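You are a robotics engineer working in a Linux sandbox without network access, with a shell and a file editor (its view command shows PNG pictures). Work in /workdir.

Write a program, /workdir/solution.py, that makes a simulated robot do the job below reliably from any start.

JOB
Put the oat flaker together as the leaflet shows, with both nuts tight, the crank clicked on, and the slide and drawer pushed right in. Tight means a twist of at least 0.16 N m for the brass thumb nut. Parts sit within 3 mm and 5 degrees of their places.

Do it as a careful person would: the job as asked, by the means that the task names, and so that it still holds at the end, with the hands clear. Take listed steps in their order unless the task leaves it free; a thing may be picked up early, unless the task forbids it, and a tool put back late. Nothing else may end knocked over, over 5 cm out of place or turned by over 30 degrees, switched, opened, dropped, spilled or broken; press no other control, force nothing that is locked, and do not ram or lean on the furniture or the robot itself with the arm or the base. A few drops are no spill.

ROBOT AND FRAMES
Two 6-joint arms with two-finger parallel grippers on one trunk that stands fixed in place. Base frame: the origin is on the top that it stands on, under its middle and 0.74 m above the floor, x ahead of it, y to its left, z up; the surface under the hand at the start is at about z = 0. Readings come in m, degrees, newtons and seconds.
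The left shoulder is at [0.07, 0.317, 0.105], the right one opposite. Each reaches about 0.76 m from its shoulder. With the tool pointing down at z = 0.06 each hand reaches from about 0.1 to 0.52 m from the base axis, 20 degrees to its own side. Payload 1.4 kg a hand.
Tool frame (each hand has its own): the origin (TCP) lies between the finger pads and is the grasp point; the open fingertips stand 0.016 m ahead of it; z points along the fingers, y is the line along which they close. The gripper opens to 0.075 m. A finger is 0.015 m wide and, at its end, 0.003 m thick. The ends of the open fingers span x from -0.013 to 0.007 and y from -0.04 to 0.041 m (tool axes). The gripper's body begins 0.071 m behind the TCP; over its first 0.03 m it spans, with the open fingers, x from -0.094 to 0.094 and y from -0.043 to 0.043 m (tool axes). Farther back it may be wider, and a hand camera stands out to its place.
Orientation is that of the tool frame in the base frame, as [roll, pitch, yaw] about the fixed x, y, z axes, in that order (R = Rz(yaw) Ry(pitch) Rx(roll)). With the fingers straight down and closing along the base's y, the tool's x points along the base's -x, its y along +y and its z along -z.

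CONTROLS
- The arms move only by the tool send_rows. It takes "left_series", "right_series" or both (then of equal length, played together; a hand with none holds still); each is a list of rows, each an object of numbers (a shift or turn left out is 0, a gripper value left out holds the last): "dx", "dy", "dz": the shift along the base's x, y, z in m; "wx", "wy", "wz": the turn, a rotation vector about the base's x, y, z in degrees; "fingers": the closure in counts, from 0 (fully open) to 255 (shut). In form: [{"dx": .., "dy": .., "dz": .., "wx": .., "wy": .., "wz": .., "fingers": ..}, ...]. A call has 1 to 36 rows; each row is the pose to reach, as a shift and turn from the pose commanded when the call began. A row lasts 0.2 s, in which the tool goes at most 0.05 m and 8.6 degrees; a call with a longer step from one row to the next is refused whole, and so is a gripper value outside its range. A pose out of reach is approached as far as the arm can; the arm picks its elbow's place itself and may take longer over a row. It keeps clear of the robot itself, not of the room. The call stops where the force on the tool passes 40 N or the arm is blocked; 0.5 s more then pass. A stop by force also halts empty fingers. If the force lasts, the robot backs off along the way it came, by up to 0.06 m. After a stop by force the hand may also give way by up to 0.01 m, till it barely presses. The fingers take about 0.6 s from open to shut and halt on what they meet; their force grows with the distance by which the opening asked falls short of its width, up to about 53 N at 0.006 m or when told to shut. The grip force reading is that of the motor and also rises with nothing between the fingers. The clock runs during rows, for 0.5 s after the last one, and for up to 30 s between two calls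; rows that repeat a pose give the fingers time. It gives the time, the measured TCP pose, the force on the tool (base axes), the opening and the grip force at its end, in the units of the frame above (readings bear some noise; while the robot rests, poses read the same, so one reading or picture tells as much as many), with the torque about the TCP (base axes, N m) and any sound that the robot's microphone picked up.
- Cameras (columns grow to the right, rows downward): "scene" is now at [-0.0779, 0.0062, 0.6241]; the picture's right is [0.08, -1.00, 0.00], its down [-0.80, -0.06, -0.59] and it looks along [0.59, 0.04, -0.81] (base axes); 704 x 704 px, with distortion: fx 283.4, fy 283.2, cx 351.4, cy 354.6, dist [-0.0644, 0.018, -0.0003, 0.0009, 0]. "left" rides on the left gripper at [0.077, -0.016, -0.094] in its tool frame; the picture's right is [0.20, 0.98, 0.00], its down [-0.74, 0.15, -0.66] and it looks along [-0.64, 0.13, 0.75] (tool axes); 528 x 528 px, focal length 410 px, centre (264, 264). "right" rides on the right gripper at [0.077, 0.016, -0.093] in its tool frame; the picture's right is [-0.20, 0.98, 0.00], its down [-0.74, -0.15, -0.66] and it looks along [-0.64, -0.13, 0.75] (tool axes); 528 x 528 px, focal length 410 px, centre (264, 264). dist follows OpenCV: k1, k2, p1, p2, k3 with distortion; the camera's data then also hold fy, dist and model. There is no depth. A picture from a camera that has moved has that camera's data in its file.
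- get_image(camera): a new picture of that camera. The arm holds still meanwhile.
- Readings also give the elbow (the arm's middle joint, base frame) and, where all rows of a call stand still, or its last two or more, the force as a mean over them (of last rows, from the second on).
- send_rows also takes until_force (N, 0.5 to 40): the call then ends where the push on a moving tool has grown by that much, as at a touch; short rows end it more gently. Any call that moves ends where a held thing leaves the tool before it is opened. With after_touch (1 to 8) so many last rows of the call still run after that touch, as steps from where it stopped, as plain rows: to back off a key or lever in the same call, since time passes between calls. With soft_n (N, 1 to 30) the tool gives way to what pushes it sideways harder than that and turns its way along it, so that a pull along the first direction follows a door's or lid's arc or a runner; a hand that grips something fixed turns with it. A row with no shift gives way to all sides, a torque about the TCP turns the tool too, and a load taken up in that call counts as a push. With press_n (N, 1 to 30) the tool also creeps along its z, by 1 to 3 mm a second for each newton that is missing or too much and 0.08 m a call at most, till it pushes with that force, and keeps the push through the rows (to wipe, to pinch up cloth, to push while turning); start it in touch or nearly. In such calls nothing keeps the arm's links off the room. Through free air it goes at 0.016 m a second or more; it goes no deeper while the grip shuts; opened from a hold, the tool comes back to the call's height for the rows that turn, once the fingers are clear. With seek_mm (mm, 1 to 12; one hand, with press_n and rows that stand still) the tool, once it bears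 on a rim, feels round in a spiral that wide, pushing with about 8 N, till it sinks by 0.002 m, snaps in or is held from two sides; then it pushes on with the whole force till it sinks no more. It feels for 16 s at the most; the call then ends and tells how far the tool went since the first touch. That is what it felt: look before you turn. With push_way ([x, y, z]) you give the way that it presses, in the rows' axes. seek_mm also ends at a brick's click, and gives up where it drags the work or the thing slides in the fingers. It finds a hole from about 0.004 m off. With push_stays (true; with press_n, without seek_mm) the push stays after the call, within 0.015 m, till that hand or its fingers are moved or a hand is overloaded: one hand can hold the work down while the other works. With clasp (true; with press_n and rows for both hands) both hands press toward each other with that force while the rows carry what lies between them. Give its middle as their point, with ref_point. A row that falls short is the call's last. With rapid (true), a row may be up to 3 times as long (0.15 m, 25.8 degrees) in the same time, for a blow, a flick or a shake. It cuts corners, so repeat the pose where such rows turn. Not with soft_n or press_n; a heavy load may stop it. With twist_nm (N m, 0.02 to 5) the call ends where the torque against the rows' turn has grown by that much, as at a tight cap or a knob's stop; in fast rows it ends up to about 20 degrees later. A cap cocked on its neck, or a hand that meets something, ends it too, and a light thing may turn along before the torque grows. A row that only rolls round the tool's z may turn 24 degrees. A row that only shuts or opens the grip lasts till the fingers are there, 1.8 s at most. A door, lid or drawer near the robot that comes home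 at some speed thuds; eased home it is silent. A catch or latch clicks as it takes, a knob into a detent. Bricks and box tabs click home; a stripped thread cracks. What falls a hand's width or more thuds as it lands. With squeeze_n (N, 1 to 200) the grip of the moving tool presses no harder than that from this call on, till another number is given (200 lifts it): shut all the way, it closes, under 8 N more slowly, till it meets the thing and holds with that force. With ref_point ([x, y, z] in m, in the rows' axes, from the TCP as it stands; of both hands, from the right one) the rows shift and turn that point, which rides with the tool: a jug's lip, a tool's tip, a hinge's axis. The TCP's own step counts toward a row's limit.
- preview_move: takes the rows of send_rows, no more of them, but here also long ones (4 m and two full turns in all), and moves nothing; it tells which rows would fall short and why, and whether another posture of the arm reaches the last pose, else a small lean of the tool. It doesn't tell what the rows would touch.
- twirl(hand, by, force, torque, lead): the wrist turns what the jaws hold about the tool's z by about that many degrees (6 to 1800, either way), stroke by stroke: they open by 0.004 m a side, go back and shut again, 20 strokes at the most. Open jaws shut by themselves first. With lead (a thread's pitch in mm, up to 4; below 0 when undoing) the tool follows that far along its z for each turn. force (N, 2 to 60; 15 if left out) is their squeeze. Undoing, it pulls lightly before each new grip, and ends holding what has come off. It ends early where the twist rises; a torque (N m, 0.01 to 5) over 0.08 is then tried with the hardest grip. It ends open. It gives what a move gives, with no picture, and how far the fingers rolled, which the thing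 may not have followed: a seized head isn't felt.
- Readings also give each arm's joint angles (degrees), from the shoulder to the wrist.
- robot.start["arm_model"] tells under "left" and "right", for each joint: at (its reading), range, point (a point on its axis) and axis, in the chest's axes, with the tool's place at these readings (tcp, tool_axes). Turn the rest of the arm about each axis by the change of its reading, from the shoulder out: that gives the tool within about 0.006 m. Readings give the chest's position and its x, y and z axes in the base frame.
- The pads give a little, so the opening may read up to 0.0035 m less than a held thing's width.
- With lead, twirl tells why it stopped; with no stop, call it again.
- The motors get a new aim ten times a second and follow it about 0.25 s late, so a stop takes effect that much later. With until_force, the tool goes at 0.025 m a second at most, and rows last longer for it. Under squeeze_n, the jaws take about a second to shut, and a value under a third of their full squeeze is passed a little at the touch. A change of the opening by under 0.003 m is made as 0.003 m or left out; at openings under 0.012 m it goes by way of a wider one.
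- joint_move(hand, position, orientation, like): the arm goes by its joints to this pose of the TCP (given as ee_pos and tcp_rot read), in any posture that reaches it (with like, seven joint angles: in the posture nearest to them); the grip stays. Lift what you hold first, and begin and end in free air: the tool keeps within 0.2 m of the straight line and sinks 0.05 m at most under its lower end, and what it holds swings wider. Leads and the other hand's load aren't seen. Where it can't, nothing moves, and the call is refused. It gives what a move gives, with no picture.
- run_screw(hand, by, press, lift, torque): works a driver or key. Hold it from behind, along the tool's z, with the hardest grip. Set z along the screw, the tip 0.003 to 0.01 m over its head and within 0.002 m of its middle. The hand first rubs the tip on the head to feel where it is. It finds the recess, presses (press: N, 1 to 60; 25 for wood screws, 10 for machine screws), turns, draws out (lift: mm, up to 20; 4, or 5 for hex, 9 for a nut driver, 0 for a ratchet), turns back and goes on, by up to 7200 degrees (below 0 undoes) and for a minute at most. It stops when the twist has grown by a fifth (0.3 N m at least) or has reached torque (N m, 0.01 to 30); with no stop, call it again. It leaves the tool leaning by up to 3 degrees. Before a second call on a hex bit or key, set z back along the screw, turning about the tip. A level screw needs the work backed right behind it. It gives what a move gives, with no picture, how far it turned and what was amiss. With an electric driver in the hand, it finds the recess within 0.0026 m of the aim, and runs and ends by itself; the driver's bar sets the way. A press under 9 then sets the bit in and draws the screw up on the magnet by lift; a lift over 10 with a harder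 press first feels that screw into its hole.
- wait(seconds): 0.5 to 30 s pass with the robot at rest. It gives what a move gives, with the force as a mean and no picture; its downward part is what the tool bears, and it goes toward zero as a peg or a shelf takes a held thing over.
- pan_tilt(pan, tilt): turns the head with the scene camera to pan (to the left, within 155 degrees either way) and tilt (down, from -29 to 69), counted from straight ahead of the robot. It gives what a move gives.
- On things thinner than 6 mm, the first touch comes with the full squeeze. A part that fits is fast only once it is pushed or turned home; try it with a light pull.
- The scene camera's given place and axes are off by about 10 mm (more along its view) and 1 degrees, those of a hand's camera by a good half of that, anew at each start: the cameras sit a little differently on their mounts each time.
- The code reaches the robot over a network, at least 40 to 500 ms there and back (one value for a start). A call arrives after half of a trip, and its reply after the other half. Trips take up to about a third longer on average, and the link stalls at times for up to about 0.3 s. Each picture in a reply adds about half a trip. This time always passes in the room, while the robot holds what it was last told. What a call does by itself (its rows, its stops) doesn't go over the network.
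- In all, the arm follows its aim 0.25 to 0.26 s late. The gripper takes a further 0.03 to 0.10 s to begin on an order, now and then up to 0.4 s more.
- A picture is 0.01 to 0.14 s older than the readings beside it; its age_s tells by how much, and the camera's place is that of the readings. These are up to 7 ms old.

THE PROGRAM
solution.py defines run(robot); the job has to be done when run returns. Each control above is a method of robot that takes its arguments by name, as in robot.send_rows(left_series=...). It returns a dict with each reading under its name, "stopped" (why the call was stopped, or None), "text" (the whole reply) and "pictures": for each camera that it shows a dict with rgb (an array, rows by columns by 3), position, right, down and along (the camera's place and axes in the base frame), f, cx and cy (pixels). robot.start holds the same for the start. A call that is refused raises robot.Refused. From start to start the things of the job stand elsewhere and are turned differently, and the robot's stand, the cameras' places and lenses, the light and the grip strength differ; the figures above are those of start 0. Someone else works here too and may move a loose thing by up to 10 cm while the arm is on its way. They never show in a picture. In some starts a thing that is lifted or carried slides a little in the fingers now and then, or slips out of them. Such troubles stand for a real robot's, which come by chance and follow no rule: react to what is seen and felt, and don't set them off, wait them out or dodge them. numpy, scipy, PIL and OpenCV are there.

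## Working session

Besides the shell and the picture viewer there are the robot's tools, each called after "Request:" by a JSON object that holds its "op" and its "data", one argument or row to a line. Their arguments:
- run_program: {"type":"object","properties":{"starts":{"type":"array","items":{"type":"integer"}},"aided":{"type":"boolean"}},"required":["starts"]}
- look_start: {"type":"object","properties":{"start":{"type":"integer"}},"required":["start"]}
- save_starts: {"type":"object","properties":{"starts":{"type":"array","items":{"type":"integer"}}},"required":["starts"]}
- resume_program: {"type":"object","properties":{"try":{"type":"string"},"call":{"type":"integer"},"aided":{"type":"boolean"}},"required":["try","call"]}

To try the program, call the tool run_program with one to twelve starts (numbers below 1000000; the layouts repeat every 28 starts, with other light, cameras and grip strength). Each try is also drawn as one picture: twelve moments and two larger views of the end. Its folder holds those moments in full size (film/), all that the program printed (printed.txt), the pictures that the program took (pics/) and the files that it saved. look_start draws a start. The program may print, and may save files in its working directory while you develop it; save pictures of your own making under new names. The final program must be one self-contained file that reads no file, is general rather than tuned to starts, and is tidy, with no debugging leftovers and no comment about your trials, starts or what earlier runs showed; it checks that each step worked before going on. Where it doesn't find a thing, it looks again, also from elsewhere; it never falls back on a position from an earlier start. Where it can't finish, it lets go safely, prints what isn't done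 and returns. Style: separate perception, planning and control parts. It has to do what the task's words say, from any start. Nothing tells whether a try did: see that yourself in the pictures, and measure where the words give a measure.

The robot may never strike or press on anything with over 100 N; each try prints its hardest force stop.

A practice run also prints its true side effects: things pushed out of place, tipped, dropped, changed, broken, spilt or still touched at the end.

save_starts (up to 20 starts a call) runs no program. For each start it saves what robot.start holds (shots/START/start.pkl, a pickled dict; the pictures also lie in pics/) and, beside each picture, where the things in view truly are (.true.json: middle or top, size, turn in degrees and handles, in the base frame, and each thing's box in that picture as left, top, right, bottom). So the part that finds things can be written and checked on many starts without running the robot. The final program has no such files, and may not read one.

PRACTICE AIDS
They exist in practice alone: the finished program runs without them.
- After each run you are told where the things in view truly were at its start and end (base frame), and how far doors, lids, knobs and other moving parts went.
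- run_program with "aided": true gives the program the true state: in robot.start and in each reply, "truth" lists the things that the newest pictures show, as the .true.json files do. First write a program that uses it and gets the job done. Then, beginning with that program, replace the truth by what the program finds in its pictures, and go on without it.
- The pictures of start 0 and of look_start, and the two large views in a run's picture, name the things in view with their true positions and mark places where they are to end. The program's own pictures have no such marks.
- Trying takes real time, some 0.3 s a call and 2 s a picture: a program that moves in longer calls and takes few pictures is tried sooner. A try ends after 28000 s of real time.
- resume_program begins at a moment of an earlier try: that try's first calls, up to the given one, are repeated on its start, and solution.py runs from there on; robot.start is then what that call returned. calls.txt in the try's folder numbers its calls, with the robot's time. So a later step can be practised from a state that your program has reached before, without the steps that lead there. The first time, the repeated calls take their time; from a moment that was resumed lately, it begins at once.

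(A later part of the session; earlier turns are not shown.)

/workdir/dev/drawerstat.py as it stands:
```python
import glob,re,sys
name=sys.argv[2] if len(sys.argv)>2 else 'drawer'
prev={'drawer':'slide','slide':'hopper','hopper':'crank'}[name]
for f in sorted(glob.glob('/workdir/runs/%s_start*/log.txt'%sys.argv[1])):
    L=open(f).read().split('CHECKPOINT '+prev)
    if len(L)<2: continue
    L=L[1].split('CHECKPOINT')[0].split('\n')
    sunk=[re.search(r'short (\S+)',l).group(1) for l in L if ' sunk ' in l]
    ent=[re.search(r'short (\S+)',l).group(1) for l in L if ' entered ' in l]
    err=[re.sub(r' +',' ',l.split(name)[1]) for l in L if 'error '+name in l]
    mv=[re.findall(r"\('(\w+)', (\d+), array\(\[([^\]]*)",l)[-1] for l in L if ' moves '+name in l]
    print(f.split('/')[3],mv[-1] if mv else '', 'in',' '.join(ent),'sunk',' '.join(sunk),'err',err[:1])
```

```bash
cd /workdir && cat src/g_perception.py
```

```text
# =====================================================================================
# Perception: where the things and the hands are
# =====================================================================================

HAND_SPREADS = np.array([0.002, 0.002, 0.002, 0.4, 0.4, 0.4])
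ON_TABLE = np.array([0.01, 0.01, 0.0001, 0.05, 0.05, 10])
AS_GRASPED = np.array([0.0005, 0.0001, 0.0005, 0.12, 0.15, 0.12])
IN_HAND = np.array([0.004, 0.0005, 0.004, 0.7, 6, 0.7])
ANYHOW = np.array([0.004, 0.004, 0.004, 5, 5, 5])


def hiding_shapes(world, picture, thing):
    """The other things, in the camera's frame, that may stand in front of a thing."""
    back = inverse(picture.pose)
    target = apply(back, thing.middle)
    found = []
    for other in world.things:
        middle = apply(back, other.middle)
        along = np.clip(middle @ target / (target @ target), 0, 1)
        if other is not thing and not other.shape.clear and other.kind.name != "obstacle" \
                and norm(middle - along * target) < other.shape.radius + along * thing.shape.radius:
            found.append((other.shape, back @ other.pose, 0.0))
    return found


class Adjustment:
    """Fits things, and the hands that carry them and the cameras, to pictures taken at rest.

    free maps each thing that may be out of place to its spreads: in the base's axes, or in the tool's
    if it is held.  The anchors are taken as they are.  The search for the things begins at the given steps.
    """

    def __init__(self, world, pictures, free, anchors=(), reaches=(16, 6, 4, 3, 2, 2), steps=0.0, hands=HAND_SPREADS):
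        self.free, self.things = list(free), list(free) + list(anchors)
        carriers = [picture.arm for picture in pictures] + [thing.holder for thing in free]
        self.arms = [arm for arm in world.arms if arm in carriers]
        self.tools = {arm: displaced(arm.pose, -arm.correction) for arm in self.arms}
        self.before = {thing: (thing.grip if thing.holder else thing.place, thing.middle) for thing in free}
        pairs = [(picture, thing, hiding_shapes(world, picture, thing)) for thing in self.things for picture in pictures]

        def layout(x):
            self._unpack(x)
            eyes = {p: inverse(self.hands[p.arm] @ p.arm.camera if p.arm else p.pose) for p in pictures}
            return [(p, thing.shape, eyes[p] @ self.poses.get(thing, thing.place), others) for p, thing, others in pairs]

        start = np.concatenate([arm.correction for arm in self.arms] + [np.zeros(6 * len(free)) + steps])
        self.fit = Fit(layout, np.concatenate([hands] * len(self.arms) + list(free.values())), start, reaches)
        counts = np.reshape(self.fit.counts, (len(self.things), -1))
        supports = np.reshape(self.fit.supports, counts.shape)
        self.count = dict(zip(self.things, counts.sum(1)))
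        self.support = dict(zip(self.things, (supports * counts).sum(1) / np.maximum(counts.sum(1), 1e-6)))

    def _unpack(self, x):
        steps = x.reshape(-1, 6)
        self.corrections = dict(zip(self.arms, steps))
        self.hands = {arm: displaced(self.tools[arm], step) for arm, step in self.corrections.items()}
        self.poses, self.grips = {}, {}
        for thing, step in zip(self.free, steps[len(self.arms):]):
            T, middle = self.before[thing]
            if thing.holder:
                self.grips[thing] = displaced(np.eye(4), step) @ T
                self.poses[thing] = self.hands[thing.holder] @ self.grips[thing]
            else:
                self.poses[thing] = displaced(pose(middle), step) @ pose(-middle) @ T

    def merit(self, thing):
        """How many more of a thing's edge points were found than chance would give."""
        return (self.support[thing] - 0.25) * self.count[thing]

    def rank(self, thing):
        """A thing's support, marked down where little of it shows."""
        return self.support[thing] * self.count[thing] / (self.count[thing] + 40)

    def moved(self, thing):
        return apply(self.poses[thing], thing.shape.middle) - self.before[thing][1]

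    def accept(self):
        for arm, step in self.corrections.items():
            arm.correction = step.copy()
        for thing in self.free:
            if thing.holder:
                thing.grip = self.grips[thing]
            else:
                thing.place = self.poses[thing]
        return self


def align(world, picture, *anchors):
    """Fixes where a hand is from its picture of things whose places are known, the largest of them first."""
    arm, base = picture.arm, anchors[0]
    fits = [Adjustment(world, [picture], {}, anchors, (20, 8, 4, 3, 2, 2))]
    if fits[0].support[base] < 0.55:
        steps = np.random.default_rng(0).normal(0, [0.002] * 3 + [1] * 3, (40, 6))
        guesses = [inverse(displaced(arm.pose, step) @ arm.camera) @ base.pose for step in steps]
        for _, T in slide_search(picture, base.shape, guesses, 24, 6, hiding_shapes(world, picture, base), 3):
            arm.correction = difference(fits[0].tools[arm], base.pose @ inverse(arm.camera @ T))
            fits.append(Adjustment(world, [picture], {}, anchors, (8, 6, 4, 3, 2, 2)))
    best = max(fits, key=lambda fit: fit.merit(base))
    best.accept()
    picture.pose = arm.pose @ arm.camera
    if best.support[base] < 0.6 or len(anchors) > 1: show(best, "align")  #D


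def spun(thing, yaw, offset=(0, 0, 0)):
    """A thing's pose after a turn about the upright through its middle, and a shift."""
    return pose(thing.middle + offset) @ turn(Z, yaw) @ pose(-thing.middle) @ thing.place


def table_guesses(world, picture, thing, yaws, reach, keep=4):
    """Poses on the table, within the reach of where a thing is believed to lie, that suit the picture."""
    eye, back, height = picture.pose[:3, 3], inverse(picture.pose), thing.middle[2]
    distance = norm(thing.middle - eye)
    away = unit((thing.middle - eye) * [1, 1, 0])
    step = 4 * distance ** 2 / (picture.f * thing.shape.radius)
    steps = np.arange(-(reach // step), reach // step + 1) * step
    guesses = [back @ spun(thing, yaw, away * d) for yaw in yaws for d in steps]
    window = min(reach * picture.f / distance + 8, 150)
    found = []
    for _, T in slide_search(picture, thing.shape, guesses, window, 5, hiding_shapes(world, picture, thing), 4 * keep):
        T = picture.pose @ T
        ray = apply(T, thing.shape.middle) - eye
        spot = eye + ray * (height - eye[2]) / min(ray[2], -1e-3)
        place = spun(thing, yaw_of(T @ inverse(thing.place)), spot - thing.middle)
        new = all(norm(difference(place, other) * [1, 1, 1, 0, 0, 0.0004]) > 0.003 for other in found)
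        if new and not world.taken(spot, thing):
            found.append(place)
    return found[:keep]


def find_on_table(world, picture, thing, reach, most=180):
    """The best fit of a thing on the table, near where it is believed to lie and turned by so much at the most; or None."""
    believed, middle, guesses, trials = thing.place, thing.middle, [], []
    for thing.place in [thing.kind.at(middle, 0, lying) for lying in thing.kind.lying] if thing.tumbled else [believed]:
        guesses += table_guesses(world, picture, thing, thing.kind.yaws(thing.place, min(7.5, most), most), reach)
    for thing.place in guesses:
        trials.append(Adjustment(world, [picture], {thing: ON_TABLE}, reaches=(12, 9, 6, 4, 3, 2, 2)))
    thing.place = believed
    if thing.tumbled: log("trials", thing.kind.name, [(int(np.argmax([t.poses[thing][2, :3] @ T[2, :3] for T in thing.kind.lying])), round(t.support[thing], 2), round(t.count[thing]), round(float(((t.fit.x[:6] / HAND_SPREADS) ** 2).sum()))) for t in sorted(trials, key=lambda t: -t.merit(thing))[:6]])  #D
    return max(trials, key=lambda trial: trial.merit(thing), default=None)


def find_again(world, picture, thing):
    """The best fit of a thing on the table whose pose is known to within some millimetres."""
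    fits = [Adjustment(world, [picture], {thing: ON_TABLE / 4}, reaches=(24, 10, 5, 3, 2, 2)),
            find_on_table(world, picture, thing, 0.01, 5)]
    return max(filter(None, fits), key=lambda fit: fit.rank(thing) - 8 * norm(fit.moved(thing)))


def slips(picture, thing, spreads):
    """Steps by which a held thing may have drooped under its weight, or slid as its hand's picture suggests."""
    camera, middle = thing.holder.camera, apply(thing.grip, thing.shape.middle)
    droop = np.r_[0, 0, 0, 100 * np.cross(middle, -thing.holder.pose[2, :3])]
    steps = np.random.default_rng(0).normal(0, spreads, (250, 6))
    guesses = [inverse(camera) @ displaced(np.eye(4), step) @ thing.grip for step in steps]
    slid = [camera @ T @ inverse(thing.grip) for _, T in slide_search(picture, thing.shape, guesses, 14, 6, keep=3)]
    return [droop * part for part in (0.5, 1, 1.5) if norm(droop) > 2] + [difference(np.eye(4), T) for T in slid]


def find_in_hand(world, pictures, thing, anchors=()):
    """Fits a held thing, which stays as it was grasped unless the pictures clearly show otherwise."""
    thing.grip = thing.grasped
    spreads = IN_HAND + 40 * abs(apply(thing.grip, thing.shape.middle)[1]) * np.r_[0, 0, 0, 1, 0, 1]
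    unmoved = Adjustment(world, pictures, {thing: AS_GRASPED}, anchors)
    fits = [Adjustment(world, pictures, {thing: spreads}, anchors, (24, 12, 8, 6, 4, 3, 2, 2))]
    if max(unmoved.support[thing], fits[0].support[thing]) < 0.6:
        fits += [Adjustment(world, pictures, {thing: spreads}, anchors, (12, 8, 6, 4, 3, 2, 2), step)
                 for step in slips(pictures[0], thing, spreads)]
    moved = max(fits, key=lambda fit: fit.merit(thing))
    if moved.merit(thing) < unmoved.merit(thing) + 0.1 * unmoved.count[thing]:
        return unmoved.accept()
    thing.grasped = moved.grips[thing]
    return moved.accept()


def find_in_seat(world, pictures, thing, seat):
    """The best fit of a part that was let go somewhere on the way into its seat, and may have tipped there."""
    believed, picture, trials = thing.place, pictures[-1], []
    for thing.place in seat.guesses(believed):
        trials.append(Adjustment(world, pictures, {thing: ANYHOW / 4}, [seat.base], (10, 6, 4, 3, 2, 2)))
        if trials[-1].support[thing] > 0.72:
            break
    thing.place = believed
    if max(trial.support[thing] for trial in trials) < 0.5:
        steps = np.random.default_rng(0).normal(0, ANYHOW, (200, 6))
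        guesses = [nudged(inverse(picture.pose) @ believed, step, thing.shape.middle) for step in steps]
        for _, T in slide_search(picture, thing.shape, guesses, 30, 6, hiding_shapes(world, picture, thing)):
            thing.place = picture.pose @ T
            trial = Adjustment(world, pictures, {thing: ANYHOW}, [seat.base], (10, 6, 4, 3, 2, 2))
            log("wide", "%.2f/%d" % (trial.support[thing], trial.count[thing]), difference(seat.home, trial.poses[thing]) * U)  #D
            trials += [trial] if trial.support[thing] > 0.6 and trial.count[thing] > 80 else []
        thing.place = believed
    return max(trials, key=lambda trial: trial.merit(thing))


def slot_darkness(world, picture, hopper, end):
    """How much darker than the wall above and below it is where the slot would be at one end; None if hidden."""
    points = MM * np.array([((HOPPER_FRONT + 0.1) * end, y, np.mean(MOUTH) + dz)
                            for dz in np.arange(-9, 10) for y in range(-20, 21, 4)])
    T = inverse(picture.pose) @ hopper.pose
    seen = apply(T, points)
    pixels = picture.project(seen)
    shown = picture.inside(pixels) & (-end * T[:3, 0] @ unit(seen[0]) > 0.3)
    for shape, place, grow in picture.blockers + hiding_shapes(world, picture, hopper) + [(hopper.shape, T, 0.0)]:
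        shown &= ~shape.hides(inverse(place)[:3, 3], apply(inverse(place), seen), grow)
    columns = shown.reshape(19, -1).all(0)
    if columns.sum() < 4:
        return None
    profile = np.median(picture.sample(pixels).mean(2).reshape(19, -1)[:, columns], axis=1)
    return 1 - profile[6:13].min() / min(profile[:3].mean(), profile[-3:].mean())


def find_anyhow(picture, shape, T, spreads, window, count=60):
    """The best fit of a shape that is about at T in the camera's frame: its support and its pose."""
    random = np.random.default_rng(0)
    guesses = [nudged(T, random.normal(0, spreads) * (k > 0), shape.middle) for k in range(count)]
    best = (0.0, T)
    for _, guess in slide_search(picture, shape, guesses, window, 6, keep=4):
        fit = Fit(lambda x: [(picture, shape, nudged(guess, x, shape.middle), ())], spreads, reaches=(8, 6, 4, 3, 2, 2))
        best = max(best, (fit.supports[0], fit.items[0][2]), key=lambda pair: pair[0])
        if best[0] > 0.7:
            break
    return best


def camera_on_hand(arm, picture):
    """Where the camera sits on the hand, found from the outline of the fingers; and how well that fits."""
    picture.blockers = []
    outline, T = outline_shape(arm.opening / MM), inverse(arm.nominal_camera)
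    spreads = np.array([0.004, 0.004, 0.008, 0.5, 0.5, 0.5])
    guesses = [pose(step) @ T for step in np.random.default_rng(0).normal(0, 1.3 * spreads[:3], (300, 3))]
    fits = [Fit(lambda x: [(picture, outline, displaced(np.eye(4), x) @ T, ())], spreads,
                np.r_[(guess @ inverse(T))[:3, 3], 0, 0, 0], (12, 8, 5, 3, 2))
            for _, guess in slide_search(picture, outline, guesses, 8, 6)]
    best = max(fits, key=lambda fit: fit.supports[0])
    return best.supports[0], inverse(best.items[0][2])


class Calibration:
    """Finds the frame's place and the errors of both arms from sightings of the frame."""

    NOISE = np.array([0.0005] * 3 + [0.12] * 3)
    FRAME_SPREADS = np.array([0.03, 0.03, 3.0])

    def __init__(self, world):
        self.world, self.first_guess = world, world.frame.place
        self.sightings = {arm: [] for arm in world.arms}
        self._adopt(np.zeros(3 + 2 * len(Kinematics.ERROR_SPREADS)))

    def add(self, arm, frame_in_camera):
        self.sightings[arm].append((arm.joints, inverse(arm.camera @ frame_in_camera)))
        self._adopt(least_squares(self._misfit, self.x, loss="soft_l1", f_scale=2.0, max_nfev=8).x)

    def _adopt(self, x):
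        self.x, (self.world.frame.place, models) = x, self._models(x)
        for arm, model in zip(self.world.arms, models):
            arm.kin = model

    def _models(self, x):
        dx, dy, yaw = x[:3] * self.FRAME_SPREADS
        errors = Kinematics.USUAL_ERRORS + x[3:].reshape(2, -1) * Kinematics.ERROR_SPREADS
        return (shift(dx, dy) @ self.first_guess @ turn(Z, yaw),
                [Kinematics(arm.nominal.description, e) for arm, e in zip(self.world.arms, errors)])

    def _misfit(self, x):
        frame, models = self._models(x)
        rows = [x]
        for arm, model in zip(self.world.arms, models):
            if self.sightings[arm]:
                joints, tools = map(np.array, zip(*self.sightings[arm]))
                expected, seen = model.chain(joints)[0], frame @ tools
                turned = Rotation.from_matrix(seen[:, :3, :3] @ expected[:, :3, :3].transpose(0, 2, 1))
                miss = np.c_[seen[:, :3, 3] - expected[:, :3, 3], turned.as_rotvec(degrees=True)]
                rows.append((miss / self.NOISE).ravel())
        return np.concatenate(rows)


class Cameras:
    """Takes the pictures, and tells each one where it was taken from and which hands are in the way."""

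    def __init__(self, robot, world):
        self.robot, self.world = robot, world
        self.head_error = np.eye(4)

    def of_head(self, pan=0):
        self.robot.pan_tilt(pan=pan, tilt=54)
        picture = Picture(self.robot.get_image(camera="scene")["pictures"]["scene"])
        picture.pose = picture.pose @ self.head_error
        return self._with_hands(picture)

    def align_head(self, picture):
        """Learns from the frame how the head's camera sits."""
        frame, spreads = self.world.frame, np.array([0.002, 0.002, 0.004, 0.25, 0.25, 0.25])
        believed = inverse(picture.pose) @ frame.place
        support, seen = find_anyhow(picture, FRAME, believed, 2 * spreads, 25, 10)
        if support < 0.5:
            return
        fit = Fit(lambda x: [(picture, FRAME, displaced(np.eye(4), x) @ believed, ())], spreads,
                  difference(np.eye(4), seen @ inverse(believed)))
        self.head_error = inverse(displaced(np.eye(4), fit.x))

    def of_hand(self, arm):
        picture = Picture(self.robot.get_image(camera=arm.side)["pictures"][arm.side])
        arm.read_pose = picture.pose @ inverse(arm.nominal_camera)
        picture.arm, picture.pose = arm, arm.pose @ arm.camera
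        return self._with_hands(picture)

    def _with_hands(self, picture):
        picture.blockers = [(hand_shape(int(round(arm.opening / MM))), inverse(picture.pose) @ arm.pose,
                             0.001 if arm is picture.arm else 0.002) for arm in self.world.arms]
        return picture
```

```bash
cd /workdir && cat src/c_parts.py; cat dev/ov.py; python3 dev/drawerstat.py '067' drawer
```

```text
# =====================================================================================
# The things, in millimetres.  Each is drawn as it sits in the flaker: x to the back, y to the left.
# =====================================================================================

BOTH = (1, -1)
CHEEK_TOP, STUD_TOP, STUD_Y, SLOT_X, GROOVE_X = 130.5, 157.6, 51.3, 15.55, 38.15
SLOT_FLOOR, GROOVE_FLOOR, BASE_TOP, CHEEK_IN, CHEEK_OUT, CHEEK_END = 107.9, 78.8, 17.8, 39.35, 63.15, 50.0
HOPPER_TOP, HOPPER_FRONT, MOUTH = 106.2, 42.0, (20.1, 25.0)


def circle(axis, middle, radius, level):
    corners = ring(axis, middle, radius, level)
    return np.vstack([corners, corners[:1]])


def knob(axis, middle, radius, start, end):
    edge = np.sign(end - start)
    return lathed(axis, middle, [(start, radius - 3), (start + edge, radius - 1), (start + 3 * edge, radius),
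                                 (end - 3 * edge, radius), (end - edge, radius - 1), (end, radius - 3)], 0.3, 20)


def frame_shape():
    solids = [block((-75.3, 59.6), (-75.3, 75.3), (1.5, BASE_TOP)),
              block((41.8, CHEEK_END), (-CHEEK_IN, CHEEK_IN), (BASE_TOP, 76.1)), block((-3, 23), (-101, 101), (0, 7), 0)]
    for side in BOTH:
        ys, upper = (CHEEK_IN * side, CHEEK_OUT * side), (GROOVE_FLOOR, CHEEK_TOP)
        solids += [block((-CHEEK_END, CHEEK_END), ys, (BASE_TOP, GROOVE_FLOOR)),
                   block((-24.1, 24.1), ys, (GROOVE_FLOOR, SLOT_FLOOR)), block((-7, 7), ys, (SLOT_FLOOR, CHEEK_TOP)),
                   rod(2, (0, side * STUD_Y), 2.8, (CHEEK_TOP, STUD_TOP), 0.7, 18)]
        for end in BOTH:
            solids += [block((24.1 * end, 35.8 * end), ys, upper), block((40.5 * end, CHEEK_END * end), ys, upper),
                       block((35.8 * end, 40.5 * end), (44.3 * side, CHEEK_OUT * side), upper)]
    return Shape(solids, spacing=0.0025)


def bush_shape():
    solids = [block((-4.7, 4.7), (-15.4, 15.4), (0.3, 5.6), 0.6)]
    for side in BOTH:
        solids.append(block((4.7 * side, 8 * side), (-15.4, 15.4), (0.3, 21.4)))
        solids += [block((8 * side, 10.85 * side), (13 * end, 15.4 * end), (0.3, 21.4)) for end in BOTH]
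    return Shape(solids, spacing=0.001)


def roller_shape(right_end, *collar):
    drum = lathed(1, (0, 0), [(-34, 14), (-33, 15), (33, 15), (34, 14)], 0.6)
    return Shape([drum, rod(1, (0, 0), 4, (-right_end, 80), sides=18), *collar], spacing=0.0015)


def clamp_shape():
    tongues = [block((12.9 * end, 18.6 * end), (-9.9, 9.9), (-7.5, 0)) for end in BOTH]
    return Shape([block((-31, 31), (-12, 12), (0, 17)), *tongues], [circle(2, (0, 0), 3.5, z) for z in (0, 17)], 0.001)


def crank_shape():
    grip = lathed(1, (0, -75), [(-20, 7.5), (-23, 9.6), (-72, 9.6), (-75, 7.5)], 0.7, 20)
    arm = Solid(np.vstack([ring(1, (0, z), 6.7, y, 16) for z in (0, -75) for y in (-19.7, -13.7)]))
    return Shape([rod(1, (0, 0), 10, (-19.7, 0)), arm, grip], spacing=0.0012)


def hopper_shape():
    solids = [block((31.8 * end, 35.2 * end), (-36, 36), (-6, 0), 0.5) for end in BOTH]
    sections = ((HOPPER_FRONT, 37.8, 40), (31.9, 20.8, 40), (60.2, 60.2, 92.7), (54.3, 54.3, 92.7))
    for side in BOTH:
        wall = (54.3 * side, 60.2 * side)
        solids += [block(wall, (-60.2, 60.2), (92.7, HOPPER_TOP)), block((-54.3, 54.3), wall, (92.7, HOPPER_TOP)),
                   block((31.9 * side, HOPPER_FRONT * side), (-37.8, 37.8), (0, 40)),
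                   block((-31.9, 31.9), (20.8 * side, 37.8 * side), (0, 40)),
                   Solid([(x * side, y * end, z) for x, y, z in sections for end in BOTH]),
                   Solid([(x * end, y * side, z) for x, y, z in sections for end in BOTH])]
    slot = [(-HOPPER_FRONT, 26.4 * side, MOUTH[level]) for side, level in ((1, 0), (-1, 0), (-1, 1), (1, 1), (1, 0))]
    return Shape(solids, [slot])


def slide_shape():
    return Shape([block((0, 78.2), (-25.5, 25.5), (0, 3.4)), block((-15.5, 0), (-14.45, 14.45), (0, 17.2))], spacing=0.0012)


def drawer_shape():
    solids = [block((0, 90.2), (-38.2, 38.2), (0, 3.5)), block((-7.85, 0), (-45.9, 45.9), (0, 56.5))]
    solids += [block((0, 90.2), (38.2 * side, 33.5 * side), (3.5, 51.2)) for side in BOTH]
    solids += [block(xs, (-33.5, 33.5), (3.5, 51.2)) for xs in ((0, 3.7), (85.5, 90.2))]
    return Shape(solids + [rod(0, (0, 29.8), 5.5, (-7.85, -18.7), 0.5, 18), knob(0, (0, 29.8), 11, -18.7, -30.1)])


def lid_shape():
    return Shape([block((-61.2, 61.2), (-61.2, 61.2), (0, 7.8)), block((-53.2, 53.2), (-53.2, 53.2), (-6, 0), 0.3),
                  rod(2, (0, 0), 6.1, (7.8, 25.5), 0.5, 18), knob(2, (0, 0), 12.9, 25.5, 32.7)])


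def rest_shape():
    bars = [block((-47, 47), (side * 46, side * 58), (0, 24), 0.5) for side in BOTH]
    return Shape(bars + [block((-12, 12), (-46, 46), (0, 4.2), 0.3)])


def leaflet_shape():
    board = [(x + thickness, y, z) for x, z in ((0, 0), (137, 264)) for y in (-211, 211) for thickness in (0, 2)]
    return Shape([Solid(board), block((2, 190), (-211, 211), (0, 3), 0)], spacing=0.006)


FRAME, BUSH, CLAMP, CRANK = frame_shape(), bush_shape(), clamp_shape(), crank_shape()
HOPPER, SLIDE, DRAWER, LID, REST = hopper_shape(), slide_shape(), drawer_shape(), lid_shape(), rest_shape()
SHORT_ROLLER = roller_shape(80)
LONG_ROLLER = roller_shape(92, rod(1, (0, 0), 8, (-80, -72), 1.5))
LEAFLET, BOWL = leaflet_shape(), Shape([lathed(2, (0, 0), [(0, 35), (35, 72), (74, 95)])], spacing=0.004)
GUARD = Shape([block((-1.9, 1.9), (-43.5, 43.5), (0, 60))], spacing=0.0015, clear=True)
GUARD_BLOCK = Shape([block((-38, 38), (-30, 30), (0, 17.7))])
NUT = Shape([rod(2, (0, 0), 11.9, (0, 16))], [circle(2, (0, 0), 4.1, z) for z in (0, 16)], 0.001)

FINGER_OUTLINE = np.array([(-57.9, 2.86, -43.8), (-16.65, 0.05, 1.85), (-4.2, 0.05, 15.6), (6.1, 0.05, 15.65),
                           (6.85, 2.7, 16), (7, 7.55, -11.6), (7.1, 22.9, -48.8)])


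@functools.lru_cache(maxsize=None)
def hand_shape(opening_mm):
    """The fingers and the gripper's body in the tool frame; they only hide other things."""
    knee = [(-28, 1, -11.6), (-28, 7.5, -11.6), (7, 0.5, -11.6), FINGER_OUTLINE[5]]
    blade = [*FINGER_OUTLINE[1:5], (-4.2, 2.7, 15.6), *knee]
    root = [(7.2, 30, -68), (7.2, 2.5, -68), (-85, 3, -68), (-85, 26, -68), *knee]
    solids = [Solid((np.array(points) + [0, opening_mm / 2, 0]) * [1, side, 1], 0)
              for points in (blade, root) for side in BOTH]
    return Shape(solids + [block((-97, 8), (-48, 48), (-92, -66), 0), rod(2, (-44, 0), 32, (-92, -180), 0, 8)])


def outline_shape(opening_mm):
    """The outline of the fingers as the hand's own camera sees it."""
    lines = [(FINGER_OUTLINE + [0, opening_mm / 2, 0]) * [1, side, 1] for side in BOTH]
    return Shape([block((-94, 8), (-48, 48), (-110, -100), 0)], lines, 0.001)


FINGER_SECTIONS = [(14.2, -5.4, 3), (11, -8.4, 3.3), (7, -12, 4), (2, -16.5, 5), (-4, -22, 6), (-12, -29, 8),
                   (-22, -38, 12), (-34, -49, 17), (-48, -62, 23), (-60, -97, 25)]
BODY_SPHERES = [(x, y, -82, 20) for x in (-80, -45, -10) for y in (-26, 0, 26)] + [
    (x, 35 * side, -77, 11) for x in (-87, -62, -27) for side in BOTH] + [
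    (-44, 0, -112, 34), (-44, 0, -150, 38), (10, 0, -112, 14), (35, 0, -110, 14), (60, 0, -108, 14)]


@functools.lru_cache(maxsize=None)
def hand_spheres(opening_mm, camera_y_mm):
    """Rows of x, y, z, radius that cover the hand, in the tool frame."""
    rows = BODY_SPHERES + [(87, camera_y_mm, -105, 20)]
    for z, far, thickness in FINGER_SECTIONS:
        radius = thickness / 2
        for x in np.linspace(far + radius, 7 - radius, int((7 - far - thickness) / max(4, 1.6 * radius)) + 2):
            rows += [(x, side * (opening_mm / 2 + radius), z, radius) for side in BOTH]
    return np.array(rows) * MM
"""ov.py run cols size pattern... : sheet of overlays"""
import sys,glob,cv2,numpy as np,os
run=sys.argv[1]; D=sorted(glob.glob('/workdir/runs/*/'))[-1] if run=='-' else sorted(glob.glob(f'/workdir/runs/{run}/') or glob.glob(f'/workdir/runs/{run}*/'))[0]
cols,size=int(sys.argv[2]),int(sys.argv[3]); ims=[]
for p in sys.argv[4:]:
    p,*box=p.split(':')
    for f in sorted(glob.glob(D+p+'*jpg')+glob.glob(D+p+'*.png')):
        im=cv2.imread(f)
        if f.endswith(('left.png','right.png')): im=im[::-1,::-1]
        if box: x,y,w=[int(float(v)*im.shape[0]) for v in box[0].split(',')]; im=im[y:y+w,x:x+w]
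        im=cv2.resize(im,(size,size),interpolation=cv2.INTER_AREA if size<im.shape[0] else cv2.INTER_CUBIC); cv2.putText(im,os.path.basename(f)[:-4],(4,16),0,.5,(0,255,255),1); ims.append(im)
ims=ims[:24]
while len(ims)%cols: ims.append(np.zeros_like(ims[0]))
cv2.imwrite('/workdir/view/a.png',np.vstack([np.hstack(ims[i:i+cols]) for i in range(0,len(ims),cols)]))
067_start120 ('right', '95', ' 0.  ,  0.87, -0.5 ') in 0.5 sunk -0.1 err [' [-48.34 -0.54 1.11 0.22 0.11 0.3 ]']
067_start121 ('left', '84', '-0.  ,  0.34, -0.94') in 0.7 sunk -0.6 err [' [-49.52 -0.09 0.24 -0.04 0.17 -0.09]']
067_start123 ('right', '75', '-0.  , -0.18, -0.98') in 2.9 sunk 1.3 err [' [-51.81 0.97 -0.13 -0.07 0.05 -0.03]']
067_start124 ('right', '75', ' 0.  , -0.17, -0.98') in 3.6 sunk 3.6 err []
067_start125 ('right', '69', '-0.01, -0.34, -0.94') in 3.4 sunk 9.7 8.3 5.8 err [' [-59.25 -0.83 -3.75 -3.05 -10.41 -1.67]']
067_start126 ('left', '61', '-0.01, -0.87, -0.5 ') in 1.5 sunk 0.1 err [' [-46.12 0.68 0.83 -0.22 -0.03 -0.16]']
067_start127 ('right', '75', ' 0.  , -0.17, -0.98') in 1.1 sunk -0.1 err [' [-47.64 -0.26 0.2 -0.01 0.17 -0.38]']
067_start128 ('right', '73', ' 0.  , -0.17, -0.98') in 2.0 sunk 3.0 err [' [-53.18 -0.33 0.34 0.01 0.06 0.11]']
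067_start129 ('right', '95', '-0.02,  0.87, -0.5 ') in 1.1 sunk 1.2 err [' [-48.85 -1.3 1.14 -0.12 -0.06 0.19]']
067_start130 ('right', '95', ' 0.02,  0.87, -0.5 ') in 2.5 sunk -1.0 err [' [-46.72 1.95 0.63 -0.61 0.06 -1.74]']
067_start131 ('right', '95', '-0.  ,  0.87, -0.5 ') in 2.2 sunk 1.4 err [' [-47.57 -0.22 1.21 0.06 -0.2 1.01]']
```

```bash
cd /workdir && ls runs/067_start124/o08[0-3]*; python3 dev/ov.py 067_start124 3 420 o0812 o0819 o0826 o0831
```

```text
runs/067_start124/o0800_sight.jpg
runs/067_start124/o0809_sight.jpg
runs/067_start124/o0809_sight_b.jpg
runs/067_start124/o0812_sight.jpg
runs/067_start124/o0812_sight_b.jpg
runs/067_start124/o0819_inspect.jpg
runs/067_start124/o0819_inspect_b.jpg
runs/067_start124/o0826_inspect.jpg
runs/067_start124/o0831_inspect.jpg
```

View /workdir/view/a.png

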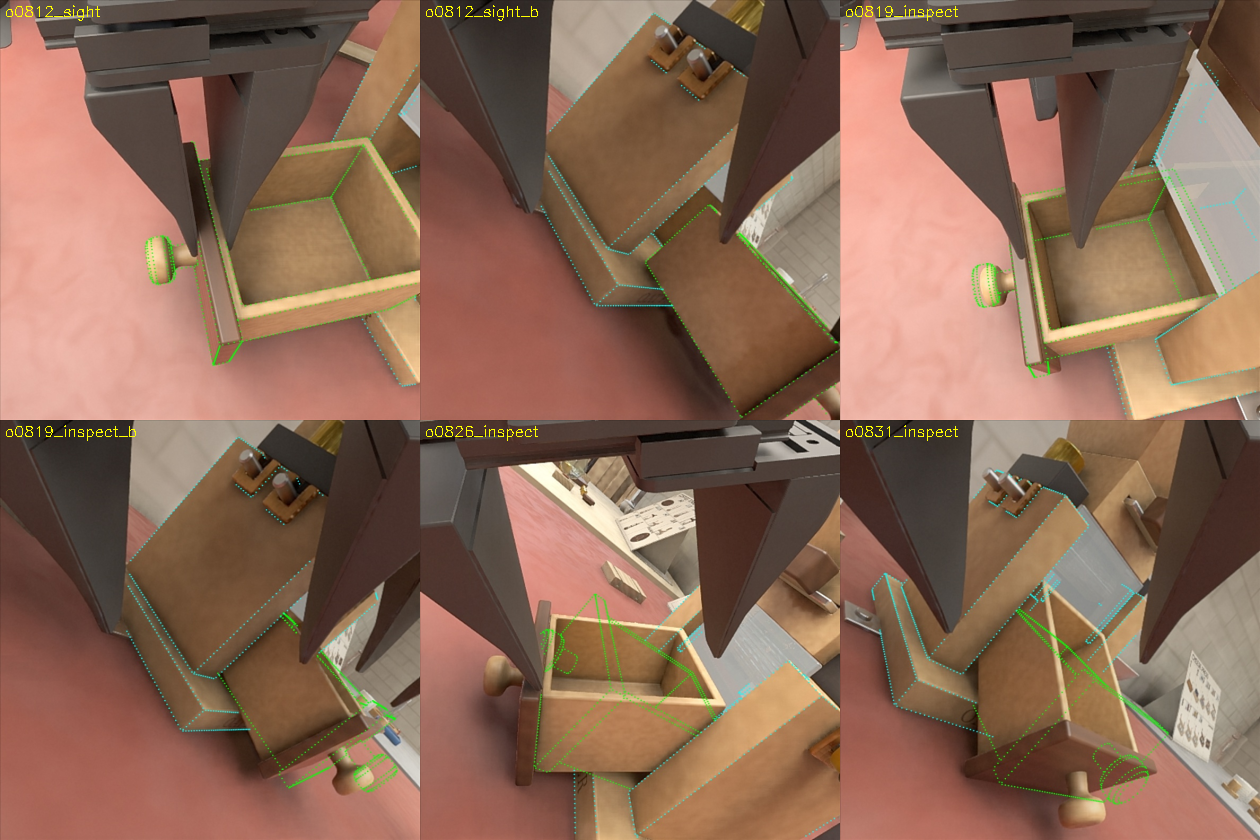

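```bash
cd /workdir && python3 dev/drawerstat.py '06[23]' drawer | cut -c1-170
```

```text
062_start100 ('right', '95', '-0.01,  0.87, -0.5 ') in 1.9 sunk -1.5 err [' [-45.33 0.04 0.81 -0.04 -0.2 0.18]']
062_start101 ('right', '95', '-0.02,  0.87, -0.5 ') in 3.7 sunk -0.7 err [' [-46.61 -1.83 0.88 -0.49 0.15 0. ]']
062_start102 ('right', '69', '-0.01, -0.34, -0.94') in 1.1 2.2 sunk -1.0 err [' [-47.33 1.13 0.11 0.25 0.29 -0.33]']
062_start103 ('right', '95', ' 0.  ,  0.87, -0.5 ') in 1.8 sunk -0.8 err [' [-47.28 0.12 1.11 0.01 -0.17 0.46]']
062_start104 ('right', '73', ' 0.  , -0.17, -0.98') in -0.1 sunk 4.4 err [' [-51.22 -0.58 0.25 0.21 0.23 0.06]']
062_start105 ('right', '73', ' 0.  , -0.17, -0.98') in 2.2 sunk -0.8 err [' [-46.29 -0.7 -0.63 -0.29 0.42 0.04]']
062_start106 ('right', '73', '-0.  , -0.17, -0.99') in 1.0 sunk 6.3 err [' [-53.59 0.39 0.61 0.11 0.19 -0.03]']
062_start119 ('right', '69', '-0.01, -0.34, -0.94') in 1.5 sunk -0.8 err [' [-46.82 0.67 0.48 0.43 0.3 0.16]']
062_start96 ('left', '61', ' 0.03, -0.87, -0.5 ') in 1.5 sunk 0.2 err [' [-48.94 -0.05 -0.63 0.27 0.13 0.72]']
062_start97 ('right', '75', '-0.  , -0.17, -0.98') in 1.8 sunk 0.8 err [' [-48.25 0.3 0.25 0.15 0.16 0.14]']
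062_start98 ('left', '61', '-0.01, -0.87, -0.5 ') in 2.0 sunk -1.2 err [' [-45.41 1.18 0.72 -0.2 -0.14 -0.26]']
062_start99 ('right', '75', '-0.  , -0.17, -0.98') in 1.9 sunk 0.4 err [' [-48.24 -0.59 0.52 -0.12 0.05 0.04]']
063_start109 ('left', '61', ' 0.01, -0.87, -0.5 ') in 0.9 sunk -2.0 err [' [-46.05 -1.17 0.93 -0.06 -0.13 -0.15]']
063_start110 ('right', '95', ' 0.02,  0.87, -0.5 ') in 0.9 sunk -1.6 err [' [-43.62 0.89 0.96 -0.25 0.17 0.03]']
063_start111 ('right', '69', ' 0.  , -0.34, -0.94') in 1.8 sunk -0.8 err [' [-46.57 -1.13 0.12 0.15 -0.08 0.09]']
063_start112 ('left', '61', ' 0.01, -0.87, -0.5 ') in 1.1 sunk -0.5 err [' [-47.37 -0.35 0.72 -0.46 0.09 -0.46]']
063_start113 ('left', '82', '-0.  ,  0.17, -0.98') in 5.2 sunk 22.0 19.3 17.3 14.0 12.0 8.9 err []
063_start114 ('right', '73', '-0.  , -0.17, -0.98') in 5.3 sunk -0.5 err [' [-46.31 0.18 0.72 0.11 0.03 0.01]']
063_start115 ('right', '95', '-0.  ,  0.87, -0.5 ') in 1.9 sunk -0.5 err [' [-46.28 -0.38 0.82 -0.19 -0.4 0.05]']
063_start116 ('right', '94', ' 0.01,  0.87, -0.5 ') in 1.0 sunk -1.2 err [' [-46.08 0.24 0.24 -0.04 -0.21 0.18]']
063_start117 ('left', '80', '-0.  ,  0.18, -0.98') in 0.8 sunk -0.8 err [' [-43.52 0.36 -0.17 0.09 -1.56 0.01]']
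063_start118 ('right', '73', '-0.  , -0.18, -0.98') in 2.3 sunk 7.7 err []
```

```bash
cd /workdir && cat src/e_world.py dev/feas.py
```

```text
# =====================================================================================
# The world: the kinds of part, the ways to hold them, and where everything is believed to be
# =====================================================================================

FINGERTIP = 0.016


def pinches(centre, closing, width, depths, cost=0.0, along=None, leans=range(-180, 180, 10)):
    """Grasps that close along one axis, with the fingertips reaching so many mm past the centre.

    Gives rows of (tool pose in the part's frame, width, cost), one for each lean about the closing
    axis, counted from the direction given as along.
    """
    closing = unit(closing)
    if along is None:
        along = -Z if abs(closing[2]) < 0.5 else X
    rows = []
    for lean, depth, side in itertools.product(leans, depths, BOTH):
        z = turn(closing, lean)[:3, :3] @ along
        rotation = np.stack([np.cross(side * closing, z), side * closing, z], 1)
        position = np.array(centre) * MM + z * (depth * MM - FINGERTIP)
        rows.append((pose(position, rotation), width * MM, cost + 0.5 * (depths[0] - depth)))
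    return rows


def turns(axis, step, period=360):
    return [turn(axis, angle) for angle in np.arange(0, period, step)]


def fingers_fit(shape, grasp, width):
    spheres = hand_spheres(int(width / MM) + 5, 0)
    return (shape.distance(apply(grasp, spheres[:, :3])) > spheres[:, 3]).all()


def on_table(shape, T):
    return lifted(T, -apply(T, shape.corners)[:, 2].min())


class Kind:
    """A sort of thing.

    lying lists the turns in which it can rest on the table, the usual one first, and it is set down in
    the first so many of them; alike lists the turns that leave it looking the same; the tint is its redness
    and yellowness against the table's.  What is set out facing the robot is turned from it by the angle
    named facing at the most.
    """

    def __init__(self, name, shape, count=1, tint=None, lying=(np.eye(4),), halting=1, alike=(np.eye(4),), grasps=(),
                 facing=180):
        self.name, self.shape, self.count, self.tint = name, shape, count, tint
        self.alike, self.facing = list(alike), facing
        self.lying = [on_table(shape, T) for T in lying]
        self.halting = self.lying[:halting]
        grasps = [row for row in grasps if fingers_fit(shape, *row[:2])]
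        self.grasps, self.widths, self.costs = (np.array([row[k] for row in grasps]) for k in range(3))

    def yaws(self, place, step, most=180):
        """The turns about the upright that make a difference to a thing that lies so."""
        up = place[2, :3]
        yaws = np.arange(0, 360 / sum(up @ T[:3, :3] @ up > 0.99 for T in self.alike), step)
        return yaws[np.abs(wrap(yaws)) <= most]

    def at(self, spot, yaw, lying):
        """The pose in which its middle is over a spot on the table."""
        place = turn(Z, yaw) @ lying
        return shift(*(spot - apply(place, self.shape.middle))[:2]) @ place


def roller_grasps():
    return [row for spin in turns(Y, 15) for y in (-12, 0, 12) for row in
            pinches((0, y, 0), spin[:3, 0], 30, [5], abs(y) / 6, -spin[:3, 2], range(-40, 41, 20))]


def round_grasps(height, width, depths):
    return [row for spin in turns(Z, 15, 180) for row in
            pinches((0, 0, height), spin[:3, 0], width, depths, leans=range(-60, 61, 10))]


def hopper_grasps():
    """Pinches of the rim that stay above the funnel's slope, however they lean, and of the neck."""
    leans = range(-60, 61, 10)
    rim = [(lifted(T, 0.096 - apply(T, FINGER_OUTLINE[1:4] * MM)[:, 2].min()), width, cost) for side in turns(Z, 90)
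           for T, width, cost in pinches(side[:3, :3] @ [57.25, 0, 100], side[:3, 0], 5.9, [5.5], leans=leans)]
    return rim + [row for side in BOTH for row in pinches((0, 29.3 * side, 8), Y, 17, [8], along=Z, leans=leans)]


def drawer_grasps():
    leans = range(-60, 61, 10)
    sides = [row for side in BOTH for x, cost in ((20, 0), (45, 1)) for row in
             pinches((x, 35.85 * side, 40), Y, 4.7, [8], cost, leans=leans)]
    ends = [row for x, width in ((-2.1, 11.5), (87.85, 4.7)) for row in
            pinches((x, 0, 46), X, width, [8, 4], 1, leans=leans)]
    knob = [row for spin in turns(X, 22.5, 180) for row in
            pinches((-24.4, 0, 29.8), spin[:3, 1], 22, [4], 40, X, range(-80, 81, 20))]
    return sides + ends + knob


def crank_grasps():
    plate = [row for side in BOTH for row in pinches((0, -16.7, -35), Y, 6, [4], 1, side * X, range(-50, 51, 10))]
    handle = [row for y, cost in ((-58, 0), (-42, 1)) for row in pinches((0, y, -75), Z, 19.2, [6], cost)]
    return plate + handle + pinches((0, -11, 0), X, 20, [5], along=Y, leans=range(-45, 46, 5))


HALF_TURNS = turns(Z, 180)
WEIGHTS = {"bush": 0.4, "short roller": 2.8, "long roller": 2.9, "guard": 0.2, "clamp": 0.5, "nut": 0.5, "crank": 0.8,
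           "hopper": 2.2, "slide": 0.6, "drawer": 0.95, "lid": 1.2}
KINDS = {kind.name: kind for kind in (
    Kind("leaflet", LEAFLET, tint=(0.21, -0.02), facing=10), Kind("frame", FRAME, tint=(0.48, 0.22), facing=60),
    Kind("hopper", HOPPER, tint=(0.56, 0.24), grasps=hopper_grasps(),
         lying=[np.eye(4), turn(X, 76.4), turn(X, -76.4), turn(Y, 78.9), turn(Y, -78.9), turn(X, 180)]),
    Kind("bowl", BOWL, tint=(0.2, -0.06), alike=turns(Z, 15)),
    Kind("drawer", DRAWER, tint=(0.54, 0.2), grasps=drawer_grasps(),
         lying=[np.eye(4), *(turn(Y, 4.9) @ turn(X, 90 * side) for side in BOTH), turn(Y, 90), turn(Y, 176.6)]),
    Kind("lid", LID, tint=(0.54, 0.09), alike=turns(Z, 90), grasps=round_grasps(29, 25.8, [8])),
    Kind("roller rest", REST), Kind("guard block", GUARD_BLOCK, alike=HALF_TURNS),
    Kind("long roller", LONG_ROLLER, alike=turns(Y, 15), grasps=roller_grasps()),
    Kind("short roller", SHORT_ROLLER, alike=[flip @ spin for flip in HALF_TURNS for spin in turns(Y, 15)],
         grasps=roller_grasps()),
    Kind("guard", GUARD, 2, alike=HALF_TURNS, halting=0,
         grasps=pinches((0, 0, 50), X, 3.8, [7, 4], leans=range(-60, 61, 10))),
    Kind("slide", SLIDE, tint=(0.21, -0.05), lying=[np.eye(4), turn(Y, 170)],
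         grasps=[row for z, along in ((10, -Z), (5, Z)) for row in
                 pinches((-8.5, 0, z), Y, 28.8, [4], 0, along, range(-70, 71, 10))]),
    Kind("clamp", CLAMP, 2, (0.22, -0.11), alike=HALF_TURNS, lying=[np.eye(4), turn(X, 180), turn(X, 90)],
         grasps=pinches((0, 0, 10), Y, 24, [5, 3]) + pinches((0, 0, 8.5), X, 62, [4], 5)),
    Kind("crank", CRANK, tint=(0.42, -0.02), grasps=crank_grasps(), facing=60,
         lying=[turn(Y, -90), turn(X, -79.2), turn(Y, 90)], halting=2),
    Kind("nut", NUT, 2, (0.75, 0.56), alike=turns(Z, 15), lying=[np.eye(4), turn(X, 90)],
         grasps=round_grasps(9, 23.8, [4])),
    Kind("bush", BUSH, 4, (1.04, 0.35), alike=HALF_TURNS,
         grasps=pinches((0, 0, 10), Y, 30.8, [5.5, 3.5]) + pinches((0, 0, 13), X, 19, [4], 4),
         lying=[np.eye(4), turn(X, 180), turn(Y, 90), turn(X, 90)]))}
STANDS = {
    "full roller rest": (("roller rest", np.eye(4)), ("long roller", shift(-0.0313, 0, 0.024)),
                         ("short roller", shift(0.0313, 0, 0.024))),
    "full guard block": (("guard block", np.eye(4)), ("guard", shift(-0.024, 0, 0.005)), ("guard", shift(0.024, 0, 0.005)))}
KINDS.update({name: Kind(name, merged([(KINDS[member].shape, T) for member, T in STANDS[name]]), tint=(0.25, -0.03), **more)
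              for name, more in zip(STANDS, ({"facing": 60}, {"alike": HALF_TURNS}))})
STOOD = {member: name for name, members in STANDS.items() for member, _ in members}
SET_OUT = [kind for kind in KINDS.values() if kind.name not in STOOD]


class Thing:
    """One thing in the room.  While an arm holds it, its pose follows from that arm's."""

    def __init__(self, kind, place):
        self.kind, self.shape = kind, kind.shape
        self.place, self.fitted, self.tumbled = place, False, False
        self.holder = self.grasp = self.grip = self.grasped = self.width = None

    @property
    def pose(self):
        return self.place if self.holder is None else self.holder.pose @ self.grip

    @property
    def middle(self):
        return apply(self.pose, self.shape.middle)

    @property
    def dropped(self):
        return self.holder.opening < 0.5 * self.width

    @property
    def askew(self):
        """Whether it lies otherwise than it usually does."""
        return self.pose[2, :3] @ self.kind.lying[0][2, :3] < 0.99

    @property
    def top(self):
        return apply(self.pose, self.shape.corners)[:, 2].max()

    def distance(self, points):
        return self.shape.distance(apply(inverse(self.pose), points))


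def obstacle(place, xs, ys, zs):
    return Thing(Kind("obstacle", Shape([block(xs, ys, zs, 0)])), place)


class World:
    """The frame, the other things and the two arms."""

    def __init__(self, arms):
        self.arms, self.frame = arms, None
        self.forget()

    def forget(self):
        """Strikes off everything but the robot's own trunk, mast and plates, and the frame if that has been found."""
        self.table, self.lost = None, []
        self.things = [obstacle(np.eye(4), (-50, 50), (-50, 50), (0, 50)),
                       obstacle(np.eye(4), (-110, 25), (-25, 25), (0, 700))]
        self.things += [obstacle(arm.nominal.mount, (-38, 38), (-102, 102), (0, 2)) for arm in self.arms]
        self.things += [self.frame] if self.frame else []

    def add(self, name, place):
        self.things.append(Thing(KINDS[name], place))
        return self.things[-1]

    def lose(self, thing):
        """Strikes a thing off that is not where it was thought to be."""
        self.lost.append(thing)
        self.things.remove(thing)

    def unpack(self, stand):
        """Counts a stand and the parts on it as separate things from now on."""
        self.things.remove(stand)
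        for name, T in STANDS[stand.kind.name]:
            self.add(name, stand.place @ T)

    def missing(self, kind):
        return len(self.named(kind.name)) < kind.count

    def taken(self, point, but):
        """Whether a point lies in some other thing."""
        return any(norm(point - thing.middle) < 0.012 or thing.distance(point[None])[0] < 0.002
                   for thing in self.things if thing is not but)

    def named(self, name):
        return [thing for thing in self.things if thing.kind.name == name]

    def is_loose(self, thing):
        return thing.kind.name in KINDS and thing is not self.frame and not thing.fitted and not thing.holder

    def loose(self, name):
        return [thing for thing in self.named(name) if not thing.fitted]

    def movable(self):
        """The loose parts that may be put elsewhere for a while."""
        return [thing for name in WEIGHTS if name not in STOOD for thing in self.loose(name)]

    def other(self, arm):
        return self.arms[1] if arm is self.arms[0] else self.arms[0]

    def load(self, arm):
        return next((thing for thing in self.things if thing.holder is arm), None)
"""feas.py steps [starts]: plans every move offline from the true layout"""
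import os; os.chdir('/tmp')
exec(open('/workdir/dev/harness.py').read())
class R: pass
flat=lambda x,y,a: shift(x,y)@turn(Z,a)
FR=pickle.load(open('/workdir/dev/frames.pkl','rb'))
def layout(st):
    f=f'/workdir/dev/cache/lay{st}.pkl'; rb=R(); rb.start=pickle.load(open(f'/workdir/shots/{st}/start.pkl','rb')); s=Handling(rb); w=s.world
    if not os.path.exists(f):
        Stocktaking(w,s.cameras._with_hands(Picture(rb.start['pictures']['scene']))).find_all(); L=[(t.kind.name,t.place) for t in w.things if t.kind.name in ('leaflet','bowl')]
        seen=[]
        for j in glob.glob(f'/workdir/shots/{st}/pics/*.true.json'):
            seen+=[t for t in json.load(open(j))['things'] if t['name'] in NAMES and not any(t['centre']==u['centre'] for u in seen)]
        for t in seen:
            k=KINDS[NAMES[t['name']]]; yaw=t['yaw']+90 if 'roller' not in k.name and k.name!='crank' else wrap(t['yaw'],180) if 'roller' in k.name else wrap(t['yaw'],90)
            T=k.at(np.array(t['centre']),yaw,k.lying[0]); T[2,3]+=t['centre'][2]-apply(T,k.shape.middle)[2]; L.append((k.name,T))
            for stand,mem in STANDS.items():
                if k.name==mem[0][0] and stand not in dict(L):
                    o=[u for u in seen if NAMES[u['name']]==mem[1][0] and u is not t]
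                    if o: L.append((stand,flat(*(np.add(t['centre'],o[0]['centre'])/2)[:2],yaw)))
        os.makedirs('/workdir/dev/cache',exist_ok=True); pickle.dump(L,open(f,'wb')); return layout(st)
    for n,T in pickle.load(open(f,'rb')):
        if n not in ('bowl','leaflet'): w.add(n,T)
    w.add('bowl',shift(.67,-.54)); w.add('leaflet',shift(.565,.3))
    w.frame=w.add('frame',flat(*FR[st][:2,3],yaw_of(FR[st]))); w.things.append(obstacle(shift(.74),(40,100),(-900,900),(0,900)))
    for a,sg in zip(s.arms,BOTH): a.read_pose=a.nominal.tool_pose(np.array(ASIDE)*[sg,1,1,1,1,1]); a.aim=a.joints
    return s
if __name__=='__main__':
  sel=sys.argv[1].split(','); V=len(sys.argv)>2
  for st in map(int,sys.argv[2].split(',')) if V else range(28):
    s=layout(st); w=s.world; out=[]; t0=time.time()
    for step in leaflet():
        name,seats=step.name,step.seats(w)
        th=min(w.loose(name),key=lambda t:norm(t.middle-w.frame.middle)) if w.loose(name) else None
        if sel==['all'] or name.split()[-1] in sel:
            ms=plan_moves(w,th,seats) if th else None
            out.append(name[:2]+':'+('?' if th is None else 'XX' if ms is None else ''.join(m.arm.side[0] for m in ms)))
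            if V and ms: print('  ',name,[(m.arm.side,m.grasp,((m.source.place@th.kind.grasps[m.grasp])[:3,2]).round(1).tolist(),((m.target.place@th.kind.grasps[m.grasp])[:3,2]).round(1).tolist()) for m in ms])
        th=th or w.add(name,seats[0].home); th.place,th.fitted=seats[0].home,True
    print(st,'y%+.2f'%w.frame.place[1,3],' '.join(out),'%.0fs'%(time.time()-t0),flush=True)
```

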